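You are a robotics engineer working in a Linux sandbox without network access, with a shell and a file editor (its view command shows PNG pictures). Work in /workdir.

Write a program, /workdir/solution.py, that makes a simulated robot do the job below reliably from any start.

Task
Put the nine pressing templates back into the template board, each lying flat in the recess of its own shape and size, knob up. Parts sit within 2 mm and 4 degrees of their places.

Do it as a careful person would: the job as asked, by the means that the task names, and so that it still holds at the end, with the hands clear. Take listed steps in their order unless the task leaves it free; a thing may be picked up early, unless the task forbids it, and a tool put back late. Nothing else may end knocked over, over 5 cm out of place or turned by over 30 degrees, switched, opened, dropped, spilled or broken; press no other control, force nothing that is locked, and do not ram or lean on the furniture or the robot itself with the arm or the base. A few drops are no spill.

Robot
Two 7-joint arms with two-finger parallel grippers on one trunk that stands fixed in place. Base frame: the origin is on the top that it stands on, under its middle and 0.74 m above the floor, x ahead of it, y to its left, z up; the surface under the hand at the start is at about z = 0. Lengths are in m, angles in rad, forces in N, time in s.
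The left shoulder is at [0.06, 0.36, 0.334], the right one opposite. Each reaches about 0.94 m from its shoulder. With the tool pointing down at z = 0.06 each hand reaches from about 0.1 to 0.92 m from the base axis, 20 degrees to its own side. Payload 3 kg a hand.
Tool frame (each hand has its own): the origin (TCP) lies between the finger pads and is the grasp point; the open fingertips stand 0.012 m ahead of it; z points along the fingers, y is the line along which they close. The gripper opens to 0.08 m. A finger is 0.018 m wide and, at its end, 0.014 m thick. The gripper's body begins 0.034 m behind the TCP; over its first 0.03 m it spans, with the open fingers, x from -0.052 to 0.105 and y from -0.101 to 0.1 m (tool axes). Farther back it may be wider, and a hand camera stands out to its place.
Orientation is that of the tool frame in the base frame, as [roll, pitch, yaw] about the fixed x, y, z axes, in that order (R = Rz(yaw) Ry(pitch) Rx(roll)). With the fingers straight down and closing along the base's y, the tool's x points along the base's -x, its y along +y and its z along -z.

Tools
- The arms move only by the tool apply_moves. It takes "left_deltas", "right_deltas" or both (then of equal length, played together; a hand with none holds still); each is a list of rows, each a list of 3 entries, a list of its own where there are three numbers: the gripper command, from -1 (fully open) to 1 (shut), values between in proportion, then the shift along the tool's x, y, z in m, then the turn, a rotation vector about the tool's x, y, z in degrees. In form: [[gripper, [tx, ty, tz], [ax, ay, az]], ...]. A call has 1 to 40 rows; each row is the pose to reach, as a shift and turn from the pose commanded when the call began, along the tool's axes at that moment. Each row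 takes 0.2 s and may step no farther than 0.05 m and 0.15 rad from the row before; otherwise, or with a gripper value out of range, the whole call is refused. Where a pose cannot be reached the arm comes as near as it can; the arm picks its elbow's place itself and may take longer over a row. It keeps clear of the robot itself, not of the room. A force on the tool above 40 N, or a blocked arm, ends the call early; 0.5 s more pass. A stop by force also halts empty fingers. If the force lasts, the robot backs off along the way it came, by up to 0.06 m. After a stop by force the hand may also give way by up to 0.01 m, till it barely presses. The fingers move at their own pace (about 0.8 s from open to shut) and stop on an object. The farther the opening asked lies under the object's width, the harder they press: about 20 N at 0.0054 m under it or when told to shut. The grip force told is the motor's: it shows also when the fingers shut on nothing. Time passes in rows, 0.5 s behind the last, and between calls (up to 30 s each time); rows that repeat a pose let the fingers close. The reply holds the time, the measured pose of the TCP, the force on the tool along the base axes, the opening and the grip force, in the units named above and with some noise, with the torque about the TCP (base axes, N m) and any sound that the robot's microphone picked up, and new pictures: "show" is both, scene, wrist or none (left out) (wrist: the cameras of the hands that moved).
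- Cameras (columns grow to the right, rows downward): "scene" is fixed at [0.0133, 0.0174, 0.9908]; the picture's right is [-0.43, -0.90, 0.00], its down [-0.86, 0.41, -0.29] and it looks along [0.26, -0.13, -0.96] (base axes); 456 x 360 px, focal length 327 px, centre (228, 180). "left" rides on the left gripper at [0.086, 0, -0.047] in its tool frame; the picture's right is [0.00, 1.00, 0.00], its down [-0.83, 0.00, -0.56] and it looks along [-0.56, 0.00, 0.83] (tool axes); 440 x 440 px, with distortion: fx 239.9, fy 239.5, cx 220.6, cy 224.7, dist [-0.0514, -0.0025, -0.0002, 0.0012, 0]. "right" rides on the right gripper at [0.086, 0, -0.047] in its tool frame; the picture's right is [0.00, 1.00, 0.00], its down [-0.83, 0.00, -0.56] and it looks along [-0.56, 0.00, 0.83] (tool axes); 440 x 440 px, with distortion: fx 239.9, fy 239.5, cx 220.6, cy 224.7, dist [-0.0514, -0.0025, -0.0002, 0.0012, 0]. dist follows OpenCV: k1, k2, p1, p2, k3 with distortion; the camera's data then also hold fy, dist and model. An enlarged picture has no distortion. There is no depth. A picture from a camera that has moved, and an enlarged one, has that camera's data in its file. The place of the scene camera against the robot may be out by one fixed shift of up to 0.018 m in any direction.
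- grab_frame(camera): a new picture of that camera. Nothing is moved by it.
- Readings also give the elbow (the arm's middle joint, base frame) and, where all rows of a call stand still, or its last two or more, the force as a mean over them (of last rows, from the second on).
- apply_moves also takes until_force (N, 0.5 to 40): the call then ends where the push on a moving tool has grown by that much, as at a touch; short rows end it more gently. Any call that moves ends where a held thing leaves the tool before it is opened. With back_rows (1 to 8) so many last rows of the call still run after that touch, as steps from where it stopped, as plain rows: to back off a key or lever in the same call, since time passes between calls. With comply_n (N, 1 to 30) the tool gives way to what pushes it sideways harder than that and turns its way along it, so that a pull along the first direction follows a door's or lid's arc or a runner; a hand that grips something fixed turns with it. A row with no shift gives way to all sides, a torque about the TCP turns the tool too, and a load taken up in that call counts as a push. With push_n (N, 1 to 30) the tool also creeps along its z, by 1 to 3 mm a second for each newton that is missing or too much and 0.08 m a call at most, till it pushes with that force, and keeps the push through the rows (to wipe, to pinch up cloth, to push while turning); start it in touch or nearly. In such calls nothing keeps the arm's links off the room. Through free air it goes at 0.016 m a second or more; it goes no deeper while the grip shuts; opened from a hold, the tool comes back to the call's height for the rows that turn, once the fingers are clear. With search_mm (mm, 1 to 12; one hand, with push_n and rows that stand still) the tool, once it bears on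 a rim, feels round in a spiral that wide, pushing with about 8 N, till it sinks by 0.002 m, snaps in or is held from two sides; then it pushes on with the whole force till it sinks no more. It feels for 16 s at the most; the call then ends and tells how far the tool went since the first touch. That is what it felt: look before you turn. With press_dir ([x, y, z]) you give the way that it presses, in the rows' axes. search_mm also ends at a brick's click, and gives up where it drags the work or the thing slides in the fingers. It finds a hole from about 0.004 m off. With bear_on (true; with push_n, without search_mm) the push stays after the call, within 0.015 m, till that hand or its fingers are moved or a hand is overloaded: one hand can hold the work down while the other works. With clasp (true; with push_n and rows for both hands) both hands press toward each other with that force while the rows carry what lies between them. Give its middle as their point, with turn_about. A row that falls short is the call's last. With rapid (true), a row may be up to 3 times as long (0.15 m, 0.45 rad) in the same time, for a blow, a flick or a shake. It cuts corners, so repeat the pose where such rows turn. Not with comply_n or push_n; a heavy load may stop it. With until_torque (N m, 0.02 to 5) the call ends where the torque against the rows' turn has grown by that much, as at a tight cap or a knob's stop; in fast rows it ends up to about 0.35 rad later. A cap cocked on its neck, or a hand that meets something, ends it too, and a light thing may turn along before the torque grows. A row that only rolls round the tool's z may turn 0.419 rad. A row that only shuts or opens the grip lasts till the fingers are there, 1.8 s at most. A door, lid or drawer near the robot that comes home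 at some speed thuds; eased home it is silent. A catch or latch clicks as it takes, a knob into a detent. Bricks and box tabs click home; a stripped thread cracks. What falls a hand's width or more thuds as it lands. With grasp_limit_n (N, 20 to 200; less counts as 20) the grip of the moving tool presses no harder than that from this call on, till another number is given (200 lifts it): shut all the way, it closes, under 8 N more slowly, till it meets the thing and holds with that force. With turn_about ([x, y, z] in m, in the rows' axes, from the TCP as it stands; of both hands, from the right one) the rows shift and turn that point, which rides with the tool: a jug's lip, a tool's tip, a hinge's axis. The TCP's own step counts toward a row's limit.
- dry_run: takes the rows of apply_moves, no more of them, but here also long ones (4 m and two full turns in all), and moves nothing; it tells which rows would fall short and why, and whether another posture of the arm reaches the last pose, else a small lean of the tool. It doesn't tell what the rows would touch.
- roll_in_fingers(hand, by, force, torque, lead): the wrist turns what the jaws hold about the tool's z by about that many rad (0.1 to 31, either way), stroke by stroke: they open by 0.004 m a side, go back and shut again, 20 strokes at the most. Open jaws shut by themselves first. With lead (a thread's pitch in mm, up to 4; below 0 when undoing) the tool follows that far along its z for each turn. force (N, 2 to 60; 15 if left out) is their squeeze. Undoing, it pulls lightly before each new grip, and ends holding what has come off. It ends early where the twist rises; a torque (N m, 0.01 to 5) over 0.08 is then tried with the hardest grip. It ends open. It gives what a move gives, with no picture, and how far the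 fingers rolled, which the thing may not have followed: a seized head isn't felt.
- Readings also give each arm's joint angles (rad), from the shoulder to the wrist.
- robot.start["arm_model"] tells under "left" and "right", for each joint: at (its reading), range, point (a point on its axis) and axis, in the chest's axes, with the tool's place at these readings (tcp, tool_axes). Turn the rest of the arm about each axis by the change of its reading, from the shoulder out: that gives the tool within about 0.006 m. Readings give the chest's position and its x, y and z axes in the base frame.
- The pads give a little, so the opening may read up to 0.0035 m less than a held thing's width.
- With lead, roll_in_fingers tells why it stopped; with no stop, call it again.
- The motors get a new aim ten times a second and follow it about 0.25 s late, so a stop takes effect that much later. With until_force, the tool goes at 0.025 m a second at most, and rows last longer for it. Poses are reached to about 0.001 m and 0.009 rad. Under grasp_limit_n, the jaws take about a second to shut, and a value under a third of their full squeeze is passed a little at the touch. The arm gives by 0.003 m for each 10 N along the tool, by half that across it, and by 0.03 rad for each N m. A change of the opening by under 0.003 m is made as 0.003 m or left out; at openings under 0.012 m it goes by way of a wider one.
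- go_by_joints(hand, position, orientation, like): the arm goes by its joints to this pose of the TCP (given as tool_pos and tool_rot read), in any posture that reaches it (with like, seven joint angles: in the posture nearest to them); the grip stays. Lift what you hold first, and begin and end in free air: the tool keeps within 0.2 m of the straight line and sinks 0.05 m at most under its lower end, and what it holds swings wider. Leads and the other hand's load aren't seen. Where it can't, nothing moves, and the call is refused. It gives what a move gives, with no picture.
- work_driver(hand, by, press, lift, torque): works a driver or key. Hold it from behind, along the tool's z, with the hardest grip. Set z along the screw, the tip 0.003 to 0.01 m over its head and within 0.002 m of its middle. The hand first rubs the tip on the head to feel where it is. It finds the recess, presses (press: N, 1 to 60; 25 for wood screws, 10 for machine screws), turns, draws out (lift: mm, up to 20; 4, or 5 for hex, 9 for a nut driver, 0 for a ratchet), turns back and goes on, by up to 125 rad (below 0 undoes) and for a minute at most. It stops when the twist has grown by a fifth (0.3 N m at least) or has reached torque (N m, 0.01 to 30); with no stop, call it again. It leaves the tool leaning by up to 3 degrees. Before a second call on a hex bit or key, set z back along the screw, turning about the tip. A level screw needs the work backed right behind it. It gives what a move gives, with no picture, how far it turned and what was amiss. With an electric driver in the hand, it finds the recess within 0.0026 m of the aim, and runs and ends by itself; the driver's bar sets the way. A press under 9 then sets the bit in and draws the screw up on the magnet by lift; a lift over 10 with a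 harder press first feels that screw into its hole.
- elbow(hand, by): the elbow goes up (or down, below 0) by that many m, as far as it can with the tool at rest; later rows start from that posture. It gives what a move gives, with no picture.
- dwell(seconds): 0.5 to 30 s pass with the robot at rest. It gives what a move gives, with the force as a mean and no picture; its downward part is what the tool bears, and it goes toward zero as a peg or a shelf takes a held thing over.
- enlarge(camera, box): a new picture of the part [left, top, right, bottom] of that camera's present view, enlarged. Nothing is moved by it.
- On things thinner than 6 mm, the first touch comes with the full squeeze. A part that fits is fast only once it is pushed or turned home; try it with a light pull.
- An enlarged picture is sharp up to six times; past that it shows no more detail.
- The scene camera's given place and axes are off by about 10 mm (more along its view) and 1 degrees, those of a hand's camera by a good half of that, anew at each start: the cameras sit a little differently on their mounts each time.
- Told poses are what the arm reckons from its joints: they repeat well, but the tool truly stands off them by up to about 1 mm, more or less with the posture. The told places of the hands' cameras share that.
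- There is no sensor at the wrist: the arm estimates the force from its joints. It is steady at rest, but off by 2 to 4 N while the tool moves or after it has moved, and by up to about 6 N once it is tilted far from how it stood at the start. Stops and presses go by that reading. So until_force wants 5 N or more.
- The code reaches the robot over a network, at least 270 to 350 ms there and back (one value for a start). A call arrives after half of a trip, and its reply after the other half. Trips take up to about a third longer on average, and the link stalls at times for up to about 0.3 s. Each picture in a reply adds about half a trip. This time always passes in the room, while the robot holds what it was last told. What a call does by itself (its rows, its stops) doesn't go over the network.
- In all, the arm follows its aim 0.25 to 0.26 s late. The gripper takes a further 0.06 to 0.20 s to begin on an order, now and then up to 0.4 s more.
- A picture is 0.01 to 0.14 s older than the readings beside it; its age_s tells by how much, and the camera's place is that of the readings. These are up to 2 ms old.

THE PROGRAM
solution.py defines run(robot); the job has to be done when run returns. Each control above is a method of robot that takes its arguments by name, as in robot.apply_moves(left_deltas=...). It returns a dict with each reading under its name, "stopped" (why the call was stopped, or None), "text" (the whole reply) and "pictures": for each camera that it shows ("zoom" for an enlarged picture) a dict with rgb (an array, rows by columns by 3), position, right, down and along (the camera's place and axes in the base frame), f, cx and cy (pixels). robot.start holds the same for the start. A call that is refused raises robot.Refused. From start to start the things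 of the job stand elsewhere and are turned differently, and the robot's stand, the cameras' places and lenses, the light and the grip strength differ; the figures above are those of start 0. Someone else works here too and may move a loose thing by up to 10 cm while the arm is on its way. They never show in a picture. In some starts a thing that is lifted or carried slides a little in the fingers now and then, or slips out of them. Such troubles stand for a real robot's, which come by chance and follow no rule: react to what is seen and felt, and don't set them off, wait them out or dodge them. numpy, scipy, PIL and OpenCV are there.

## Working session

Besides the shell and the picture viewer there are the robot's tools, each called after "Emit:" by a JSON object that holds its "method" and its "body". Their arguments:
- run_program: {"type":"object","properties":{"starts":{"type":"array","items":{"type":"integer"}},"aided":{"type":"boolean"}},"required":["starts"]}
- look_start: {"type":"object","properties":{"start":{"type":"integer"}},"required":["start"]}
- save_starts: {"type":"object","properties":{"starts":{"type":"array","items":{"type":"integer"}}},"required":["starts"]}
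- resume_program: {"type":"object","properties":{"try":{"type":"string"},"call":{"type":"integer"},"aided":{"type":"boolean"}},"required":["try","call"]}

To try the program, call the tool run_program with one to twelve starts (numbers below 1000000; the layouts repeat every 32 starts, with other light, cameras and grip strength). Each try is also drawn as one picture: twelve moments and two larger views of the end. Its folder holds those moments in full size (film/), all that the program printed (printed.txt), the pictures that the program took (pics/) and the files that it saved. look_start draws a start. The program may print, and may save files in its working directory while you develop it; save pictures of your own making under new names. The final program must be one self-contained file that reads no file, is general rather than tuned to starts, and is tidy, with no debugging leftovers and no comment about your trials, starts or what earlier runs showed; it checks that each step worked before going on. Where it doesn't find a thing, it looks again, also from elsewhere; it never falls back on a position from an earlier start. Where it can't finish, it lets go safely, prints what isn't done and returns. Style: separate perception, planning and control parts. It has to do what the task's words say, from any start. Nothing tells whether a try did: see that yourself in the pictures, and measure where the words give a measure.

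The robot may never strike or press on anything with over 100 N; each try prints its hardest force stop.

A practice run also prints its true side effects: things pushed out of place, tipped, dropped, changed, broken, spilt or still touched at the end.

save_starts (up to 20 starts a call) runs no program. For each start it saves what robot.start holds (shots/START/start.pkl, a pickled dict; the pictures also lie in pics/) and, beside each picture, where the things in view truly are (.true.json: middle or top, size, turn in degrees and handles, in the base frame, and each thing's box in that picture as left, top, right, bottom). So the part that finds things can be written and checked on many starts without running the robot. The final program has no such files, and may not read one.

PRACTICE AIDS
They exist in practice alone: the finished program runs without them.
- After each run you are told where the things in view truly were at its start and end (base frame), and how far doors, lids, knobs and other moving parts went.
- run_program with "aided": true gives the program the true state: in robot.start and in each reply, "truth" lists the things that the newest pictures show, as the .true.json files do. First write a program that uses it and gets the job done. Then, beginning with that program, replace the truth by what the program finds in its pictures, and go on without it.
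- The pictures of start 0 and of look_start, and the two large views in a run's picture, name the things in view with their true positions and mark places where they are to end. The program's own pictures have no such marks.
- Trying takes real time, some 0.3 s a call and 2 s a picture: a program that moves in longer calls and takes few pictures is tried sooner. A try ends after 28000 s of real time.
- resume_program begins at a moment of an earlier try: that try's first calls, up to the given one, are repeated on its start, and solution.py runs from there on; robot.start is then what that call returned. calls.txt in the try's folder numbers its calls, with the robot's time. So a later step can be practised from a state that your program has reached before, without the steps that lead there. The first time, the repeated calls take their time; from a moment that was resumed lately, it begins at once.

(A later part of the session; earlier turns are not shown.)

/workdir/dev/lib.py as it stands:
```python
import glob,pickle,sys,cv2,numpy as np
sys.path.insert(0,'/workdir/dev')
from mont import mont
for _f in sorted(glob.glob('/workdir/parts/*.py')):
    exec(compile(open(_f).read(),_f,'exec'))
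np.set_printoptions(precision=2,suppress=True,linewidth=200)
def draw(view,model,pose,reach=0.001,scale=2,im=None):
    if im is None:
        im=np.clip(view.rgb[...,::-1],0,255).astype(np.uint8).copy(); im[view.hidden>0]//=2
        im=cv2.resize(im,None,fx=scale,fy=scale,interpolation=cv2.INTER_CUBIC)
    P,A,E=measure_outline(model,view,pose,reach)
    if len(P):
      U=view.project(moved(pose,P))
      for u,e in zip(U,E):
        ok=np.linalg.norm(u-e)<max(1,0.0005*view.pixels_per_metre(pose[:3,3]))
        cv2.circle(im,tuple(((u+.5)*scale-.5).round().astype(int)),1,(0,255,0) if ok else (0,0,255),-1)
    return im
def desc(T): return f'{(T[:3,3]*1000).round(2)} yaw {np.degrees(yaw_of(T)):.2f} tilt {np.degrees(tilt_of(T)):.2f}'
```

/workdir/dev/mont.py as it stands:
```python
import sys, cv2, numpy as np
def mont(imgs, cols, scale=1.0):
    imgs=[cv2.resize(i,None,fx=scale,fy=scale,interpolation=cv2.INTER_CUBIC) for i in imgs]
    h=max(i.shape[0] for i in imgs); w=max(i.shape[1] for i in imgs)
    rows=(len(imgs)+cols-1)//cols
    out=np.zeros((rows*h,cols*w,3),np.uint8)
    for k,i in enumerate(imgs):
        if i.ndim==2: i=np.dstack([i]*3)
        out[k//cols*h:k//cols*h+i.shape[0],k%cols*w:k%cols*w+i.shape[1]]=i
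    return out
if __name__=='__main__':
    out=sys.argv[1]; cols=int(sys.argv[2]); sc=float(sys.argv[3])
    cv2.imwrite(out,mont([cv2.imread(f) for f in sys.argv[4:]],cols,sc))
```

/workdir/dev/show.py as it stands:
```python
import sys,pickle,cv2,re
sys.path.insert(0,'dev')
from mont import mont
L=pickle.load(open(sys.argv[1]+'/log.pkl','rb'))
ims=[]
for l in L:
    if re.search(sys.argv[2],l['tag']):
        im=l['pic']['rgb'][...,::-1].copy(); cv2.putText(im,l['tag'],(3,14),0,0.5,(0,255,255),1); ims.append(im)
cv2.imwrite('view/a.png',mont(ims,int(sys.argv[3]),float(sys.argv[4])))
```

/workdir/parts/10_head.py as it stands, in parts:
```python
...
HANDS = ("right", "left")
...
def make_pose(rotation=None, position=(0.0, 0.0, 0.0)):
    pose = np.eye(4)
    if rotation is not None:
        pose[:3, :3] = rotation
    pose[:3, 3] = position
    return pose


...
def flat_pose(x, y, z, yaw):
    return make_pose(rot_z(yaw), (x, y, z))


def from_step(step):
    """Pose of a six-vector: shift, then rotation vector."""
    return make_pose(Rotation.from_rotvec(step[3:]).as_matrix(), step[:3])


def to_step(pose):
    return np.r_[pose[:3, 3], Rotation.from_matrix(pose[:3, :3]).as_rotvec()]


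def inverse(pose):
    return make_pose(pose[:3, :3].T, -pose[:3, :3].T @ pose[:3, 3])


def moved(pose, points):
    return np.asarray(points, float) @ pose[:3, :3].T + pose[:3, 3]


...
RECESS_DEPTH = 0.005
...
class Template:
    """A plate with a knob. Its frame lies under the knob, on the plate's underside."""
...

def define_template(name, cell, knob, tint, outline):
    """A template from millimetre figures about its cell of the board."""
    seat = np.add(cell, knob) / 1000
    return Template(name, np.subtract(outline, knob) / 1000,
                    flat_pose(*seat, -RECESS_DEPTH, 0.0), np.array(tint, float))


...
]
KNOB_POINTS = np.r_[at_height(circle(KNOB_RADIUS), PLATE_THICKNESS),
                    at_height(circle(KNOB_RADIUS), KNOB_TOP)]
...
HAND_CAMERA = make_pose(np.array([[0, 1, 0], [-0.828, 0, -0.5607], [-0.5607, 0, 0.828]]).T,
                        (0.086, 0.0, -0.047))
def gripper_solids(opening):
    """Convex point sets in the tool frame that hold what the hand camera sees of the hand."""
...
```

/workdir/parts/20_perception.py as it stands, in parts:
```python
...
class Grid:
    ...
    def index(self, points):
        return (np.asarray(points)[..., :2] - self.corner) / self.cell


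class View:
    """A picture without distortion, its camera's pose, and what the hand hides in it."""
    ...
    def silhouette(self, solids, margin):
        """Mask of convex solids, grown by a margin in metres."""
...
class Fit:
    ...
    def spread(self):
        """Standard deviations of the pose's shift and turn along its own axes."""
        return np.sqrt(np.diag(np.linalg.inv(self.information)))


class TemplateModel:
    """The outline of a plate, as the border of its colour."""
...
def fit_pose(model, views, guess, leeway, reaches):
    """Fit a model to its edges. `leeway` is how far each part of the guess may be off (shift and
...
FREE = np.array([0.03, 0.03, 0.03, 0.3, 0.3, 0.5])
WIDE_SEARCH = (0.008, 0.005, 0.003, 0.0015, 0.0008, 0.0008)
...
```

View /workdir/view/a.png

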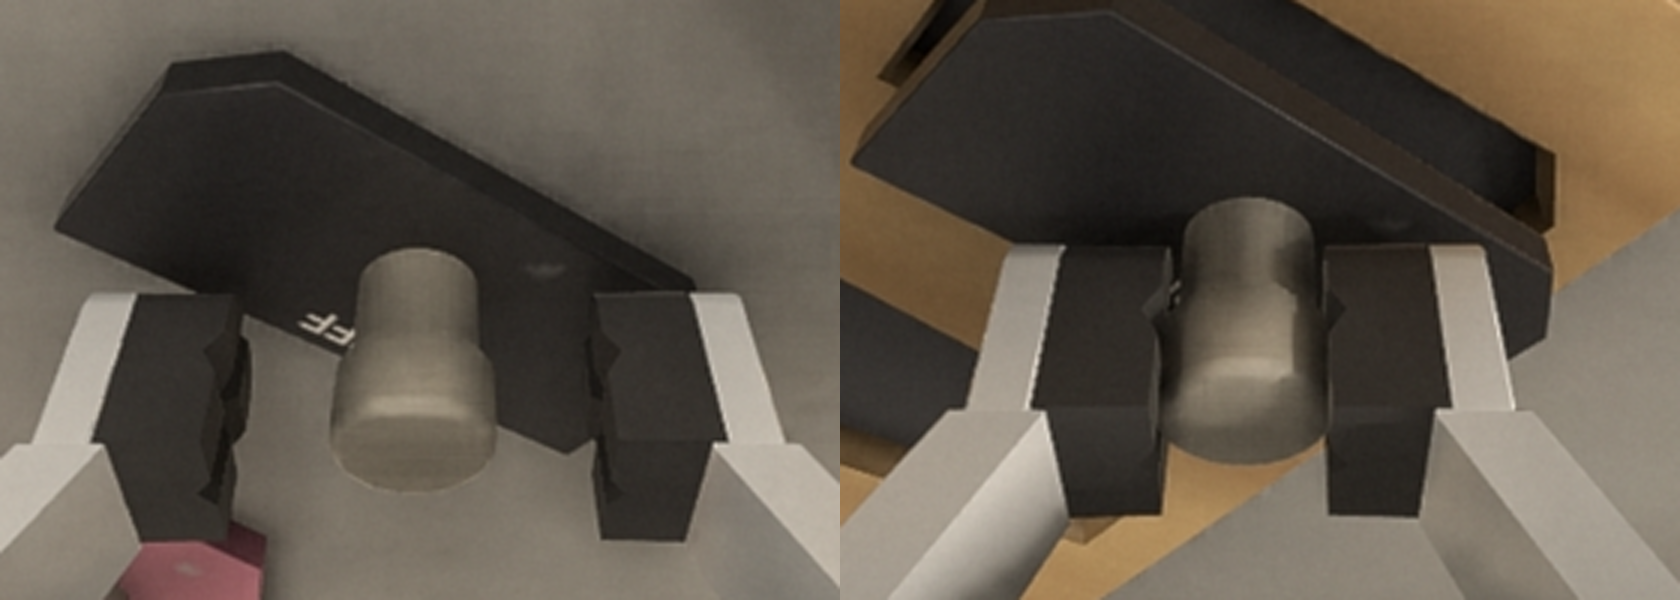

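```bash
cd /workdir; python3 - <<'E'
s=open('parts/10_head.py').read()
a=s.index('def define_template');b=s.index('KNOB_POINTS =')
s=s[:a]+'''def define_template(name, column, row, tint, outline_mm):
    seat = flat_pose(0.088 * column, 0.074 * row, -RECESS_DEPTH, 0.0)
    return Template(name, np.array(outline_mm) / 1000, seat, np.array(tint, float))


TEMPLATES = [
    define_template("small pocket", -1, 1, (0.10, 0.70),
                    [(-20, 22), (-20, -12.2), (0, -22), (20, -12.2), (20, 22)]),
    define_template("medium pocket", 0, 1, (-0.17, -0.45),
                    [(-23.5, 25.5), (-23.5, -14.1), (0, -25.5), (23.5, -14.1), (23.5, 25.5)]),
    define_template("large pocket", 1, 1, (0.27, 0.02),
                    [(-27, 29), (-27, -16), (0, -29), (27, -16), (27, 29)]),
    define_template("red collar", -1, 0, (0.52, 0.32),
                    [(-33, 19), (-33, 3), (-12, -13), (35, -21), (22, 19)]),
    define_template("round pocket", 0, 0, (-0.42, -0.27),
                    [(-26, 26), (-26, -11), (-22, -21), (-12, -26), (12, -26), (22, -21),
                     (26, -11), (26, 26)]),
    define_template("green collar", 1, 0, (-0.29, 0.18),
                    [(-22, 19), (-35, -21), (12, -13), (33, 3), (33, 19)]),
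    define_template("cuff", -1, -1, (0.0, 0.0),
                    [(-36, 16), (-36, -8), (-28, -16), (28, -16), (36, -8), (36, 16)]),
    define_template("placket", 0, -1, (0.33, 0.50),
                    [(-36, 12), (-36, -12), (26, -12), (37, 0), (26, 12)]),
    define_template("flap", 1, -1, (0.15, -0.29),
                    [(-32, 16), (-32, -5), (0, -18), (32, -5), (32, 16)]),
]
'''+s[b:]
open('parts/10_head.py','w').write(s)
E
cat > dev/t6.py <<'E'
from lib import *
L=pickle.load(open('runs/011_start0/log.pkl','rb'))
corr=from_step(np.r_[np.array([2.7,-0.8,-5.2])/1000,np.array([-1.69,1.66,-0.91])/200])
grey=np.array([0.04,0.1,0]);t=TEMPLATES[6];m=TemplateModel(t);ims=[]
G=None
for l in L:
    if l['tag'].endswith('all'): continue
    v=View(l['pic']);v.pose=v.told_pose@corr;v.grey=grey
    rd=l['rd'];tool=make_pose(Rotation.from_euler('xyz',rd['right_tool_rot']).as_matrix(),rd['right_tool_pos'])
    if l['tag']=='pre': print('cam in tool',to_step(inverse(HAND_CAMERA)@inverse(tool)@v.told_pose)*1000)
    v.hidden=v.silhouette([moved(tool,s) for s in gripper_solids(rd['right_gripper_width'])],0.001)
    g=flat_pose(0.3537,-0.3154,0,-2.8717) if G is None else tool@G
    f=fit_pose(m,[v],g,FREE,WIDE_SEARCH[1:])
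    H=inverse(tool)@f.pose
    if l['tag']=='shut':G=H
    F=make_pose(np.diag([-1,1,-1.]))@H
    print(l['tag'],round(f.support,2),f.count,desc(f.pose),'| in hand',desc(F),f.spread()*1000)
    ims.append(draw(v,m,f.pose))
cv2.imwrite('view/a.png',mont(ims,3,0.7))
E
python3 dev/t6.py; ls -l --time-style=full-iso runs/010_start0 runs/011_start0 | head -30; cp view/a.png view/b.png; python3 dev/show.py runs/007_start0 'hand' 2 1.5
```

```text
cam in tool [ 0.18  0.57 -0.46 -3.22 -1.86 -1.82]
pre 1.0 113 [ 353.56 -315.22    0.64] yaw -164.46 tilt 1.15 | in hand [  0.24   0.39 -69.46] yaw -127.07 tilt 1.09 [ 0.15  0.31  0.53 12.68 11.3   7.64]
down 0.99 73 [ 354.47 -315.81   -0.2 ] yaw -164.47 tilt 2.08 | in hand [  0.35  -0.05 -22.21] yaw -127.08 tilt 1.93 [ 0.35  1.34  1.44 28.03 13.74 12.83]
shut 1.0 81 [ 354.43 -315.94    0.09] yaw -163.82 tilt 2.83 | in hand [  0.55   0.02 -21.91] yaw -126.43 tilt 2.80 [ 0.2   0.49  0.48 16.51 15.76 13.4 ]
held 0.98 79 [ 354.21 -315.67   67.94] yaw -163.39 tilt 3.03 | in hand [  0.83  -0.19 -21.86] yaw -126.40 tilt 3.06 [ 0.21  0.5   0.5  16.94 17.14 14.38]
held2 0.89 71 [324.3  -26.97  70.24] yaw -93.90 tilt 5.06 | in hand [ -0.68   0.65 -19.96] yaw -131.17 tilt 5.02 [ 0.32  0.52  0.56 21.19 17.79 12.32]
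held3 0.55 42 [327.35 -26.66  28.91] yaw -90.37 tilt 7.10 | in hand [  1.26  -0.19 -21.59] yaw -127.65 tilt 7.18 [ 0.2   0.53  0.39 12.64 12.03 17.52]
runs/010_start0:
total 22720
-rw-r--r-- 1 agent agent     2497 1970-01-01 00:00:00.000000000 +0000 calls.txt
drwxr-xr-x 2 agent agent     4096 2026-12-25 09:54:22.609934225 +0000 film
-rw-r--r-- 1 agent agent  1465819 1970-01-01 00:00:00.000000000 +0000 film.png
-rw-r--r-- 1 agent agent 21742162 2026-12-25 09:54:11.841934709 +0000 log.pkl
drwxr-xr-x 2 agent agent     4096 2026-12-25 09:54:11.806520824 +0000 pics
-rw-r--r-- 1 agent agent     6355 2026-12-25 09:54:08.788202307 +0000 printed.txt
-rw-r--r-- 1 agent agent    30768 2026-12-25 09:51:51.407775587 +0000 solution.py

runs/011_start0:
total 6412
-rw-r--r-- 1 agent agent     388 1970-01-01 00:00:00.000000000 +0000 calls.txt
drwxr-xr-x 2 agent agent    4096 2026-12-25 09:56:12.201929303 +0000 film
-rw-r--r-- 1 agent agent 1234715 1970-01-01 00:00:00.000000000 +0000 film.png
-rw-r--r-- 1 agent agent 5279375 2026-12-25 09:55:50.297930287 +0000 log.pkl
drwxr-xr-x 2 agent agent    4096 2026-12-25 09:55:50.288337330 +0000 pics
-rw-r--r-- 1 agent agent    1960 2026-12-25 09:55:44.475839796 +0000 printed.txt
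-rw-r--r-- 1 agent agent   30143 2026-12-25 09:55:04.662801967 +0000 solution.py
```

View /workdir/view/b.png

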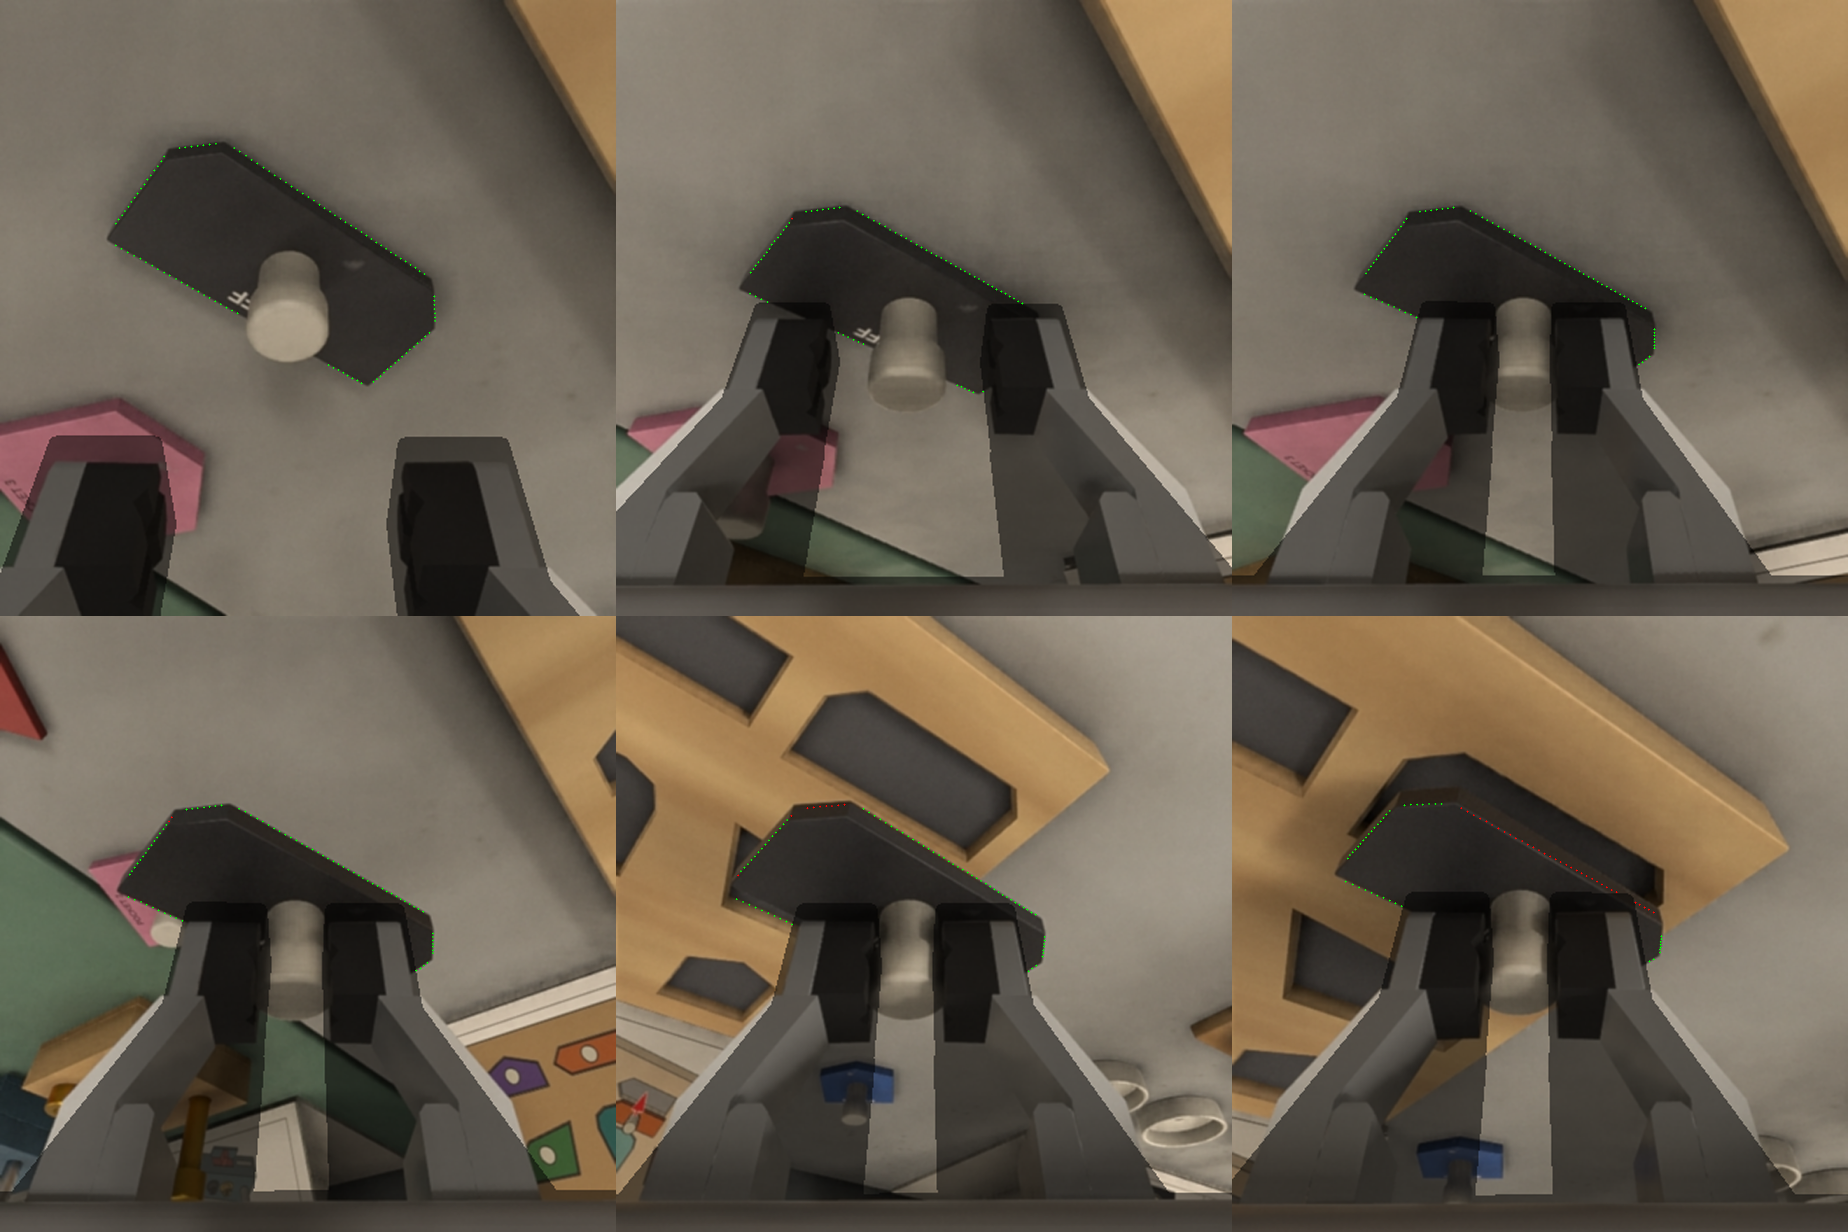

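View /workdir/view/a.png

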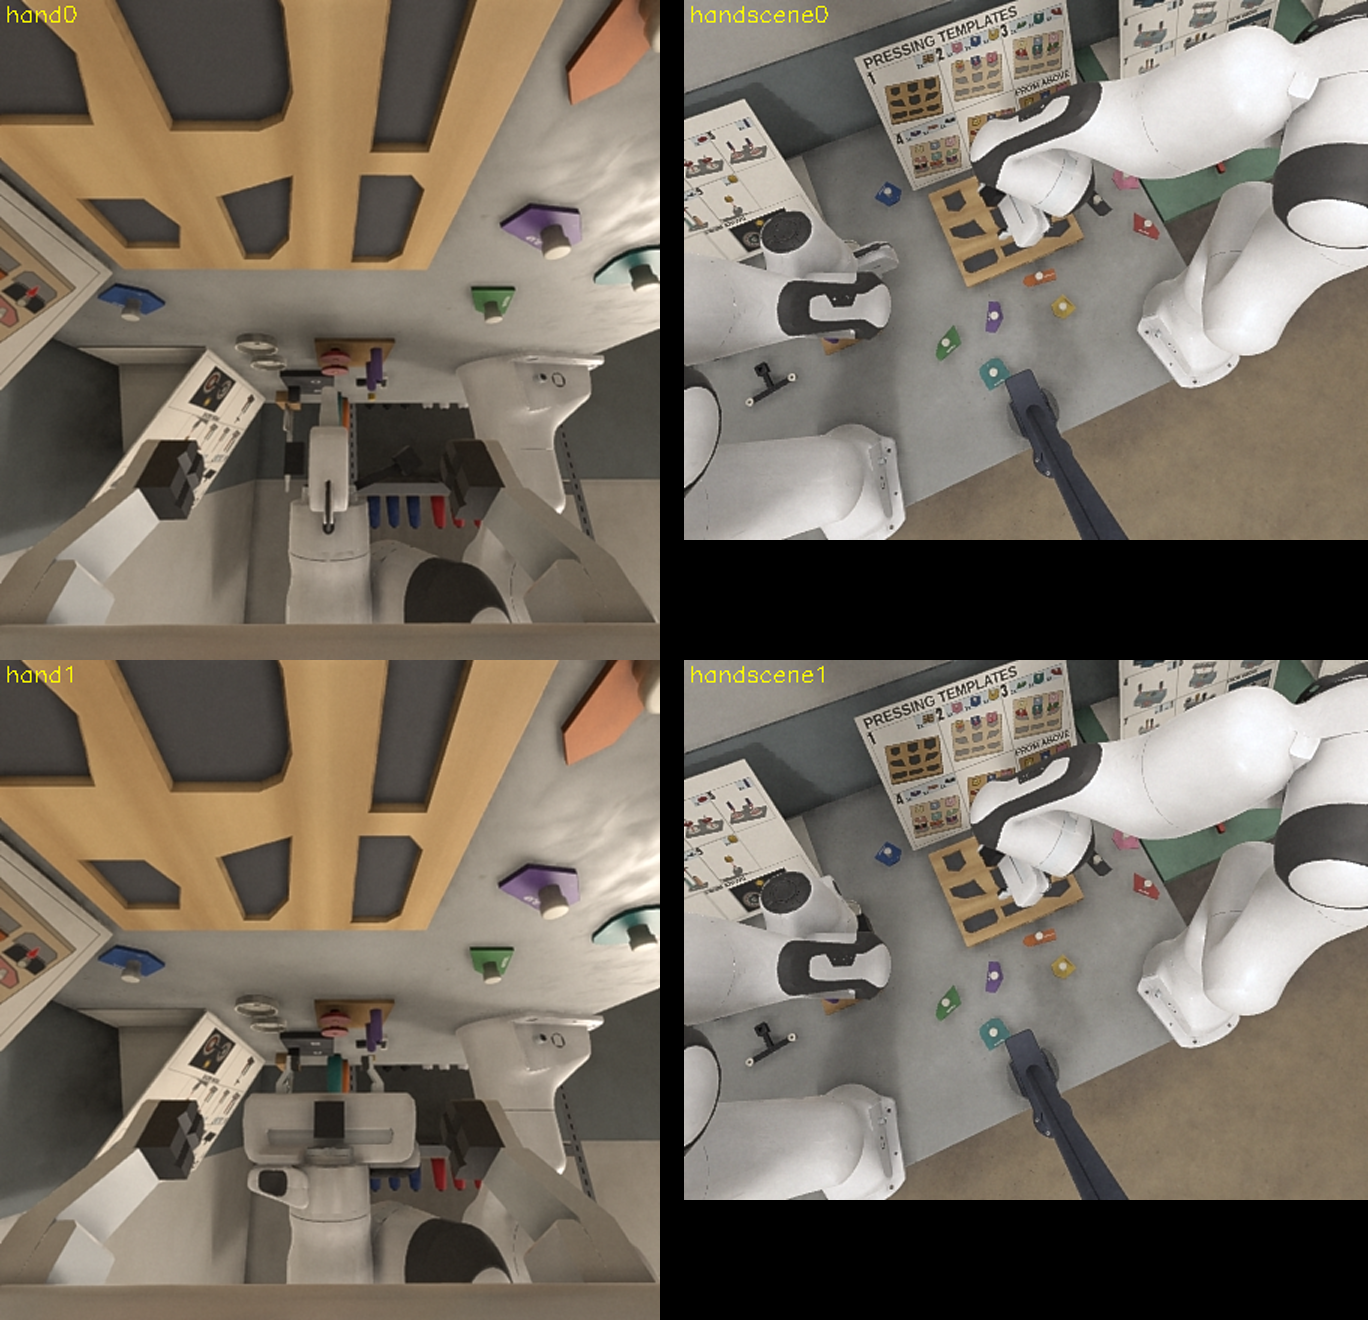

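```bash
cd /workdir; cat > dev/t7.py <<'E'
from lib import *
def tool(rd,h): return make_pose(Rotation.from_euler('xyz',rd[h+'_tool_rot']).as_matrix(),rd[h+'_tool_pos'])
A=[];P={'left':[],'right':[]};Q={'left':[],'right':[]}
for i in range(32):
    s=pickle.load(open(f'shots/{i}/start.pkl','rb'))
    for h in HANDS:
        A.append(to_step(inverse(HAND_CAMERA)@inverse(tool(s,h))@View(s['pictures'][h]).told_pose)*1000)
        P[h].append(s[h+'_tool_pos']);Q[h].append(s[h+'_joint angles'])
A=np.array(A);print(A.mean(0),A.std(0))
for h in HANDS: print(h,np.min(P[h],0),np.max(P[h],0),np.min(Q[h],0),np.max(Q[h],0))
print(s.keys()); print(s['pictures']['left'].keys()); print({k:v for k,v in s['arm_model'].items() if k not in HANDS})
L=pickle.load(open('runs/010_start0/log.pkl','rb'))
A=np.array([to_step(inverse(HAND_CAMERA)@inverse(tool(l['rd'],'right'))@View(l['pic']).told_pose)*1000 for l in L]);print(A.mean(0),A.std(0));print(A[:8])
print(L[0]['pic']['position'],L[0]['pic']['right'],L[0]['pic'].get('age_s'))
print([round(pickle.load(open(f'shots/{i}/start.pkl','rb'))['pictures']['right']['f']) for i in range(32)])
E
python3 dev/t7.py
```

```text
[ 0.01  0.53 -0.36 -1.98 -0.01 -0.  ] [0.29 0.27 0.31 1.01 1.16 0.9 ]
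right [ 0.07 -0.78  0.24] [ 0.58 -0.27  0.35] [-1.55 -0.85 -0.43  2.11 -0.35  0.79 -1.55] [ 0.09 -0.02  0.1   2.85  0.06  1.15  0.16]
left [ 0.48 -0.11  0.24] [0.66 0.18 0.35] [-0.1  -0.1  -0.05  1.49 -0.05  0.85  0.33] [0.79 0.57 0.47 2.34 0.06 1.2  0.81]
dict_keys(['stopped', 'text', 'time_s', 'left_tool_pos', 'left_tool_rot', 'left_force', 'left_ft_torque', 'left_gripper_width', 'left_gripper_force', 'left_joint angles', 'left_elbow', 'right_tool_pos', 'right_tool_rot', 'right_force', 'right_ft_torque', 'right_gripper_width', 'right_gripper_force', 'right_joint angles', 'right_elbow', 'chest position', 'chest axes', 'pictures', 'arm_model'])
dict_keys(['position', 'right', 'down', 'along', 'f', 'cx', 'cy', 'fy', 'dist', 'model', 'age_s', 'rgb'])
{}
[ 0.17  0.48 -0.8  -1.61 -1.48 -0.31] [0.16 0.24 0.14 1.34 0.66 0.71]
[[ 0.01  0.66 -0.79 -2.58 -1.53 -0.49]
 [ 0.09  0.3  -1.01 -1.28 -0.52  0.31]
 [ 0.33  0.8  -0.87 -0.11 -1.49  0.27]
 [ 0.12  0.43 -1.05 -2.35 -1.26 -0.21]
 [ 0.02  0.18 -0.79 -1.97 -0.77 -0.85]
 [ 0.01  0.02 -0.93 -3.01 -2.15 -0.87]
 [ 0.42  0.52 -0.75 -0.63 -0.42 -0.79]
 [-0.05  0.76 -0.85 -3.49 -1.68 -0.21]]
[ 0.25 -0.31  0.17] [0. 1. 0.] 0.044
[240, 240, 240, 240, 240, 240, 240, 240, 240, 240, 240, 240, 240, 240, 240, 240, 240, 240, 240, 240, 240, 240, 240, 240, 240, 240, 240, 240, 240, 240, 240, 240]
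```

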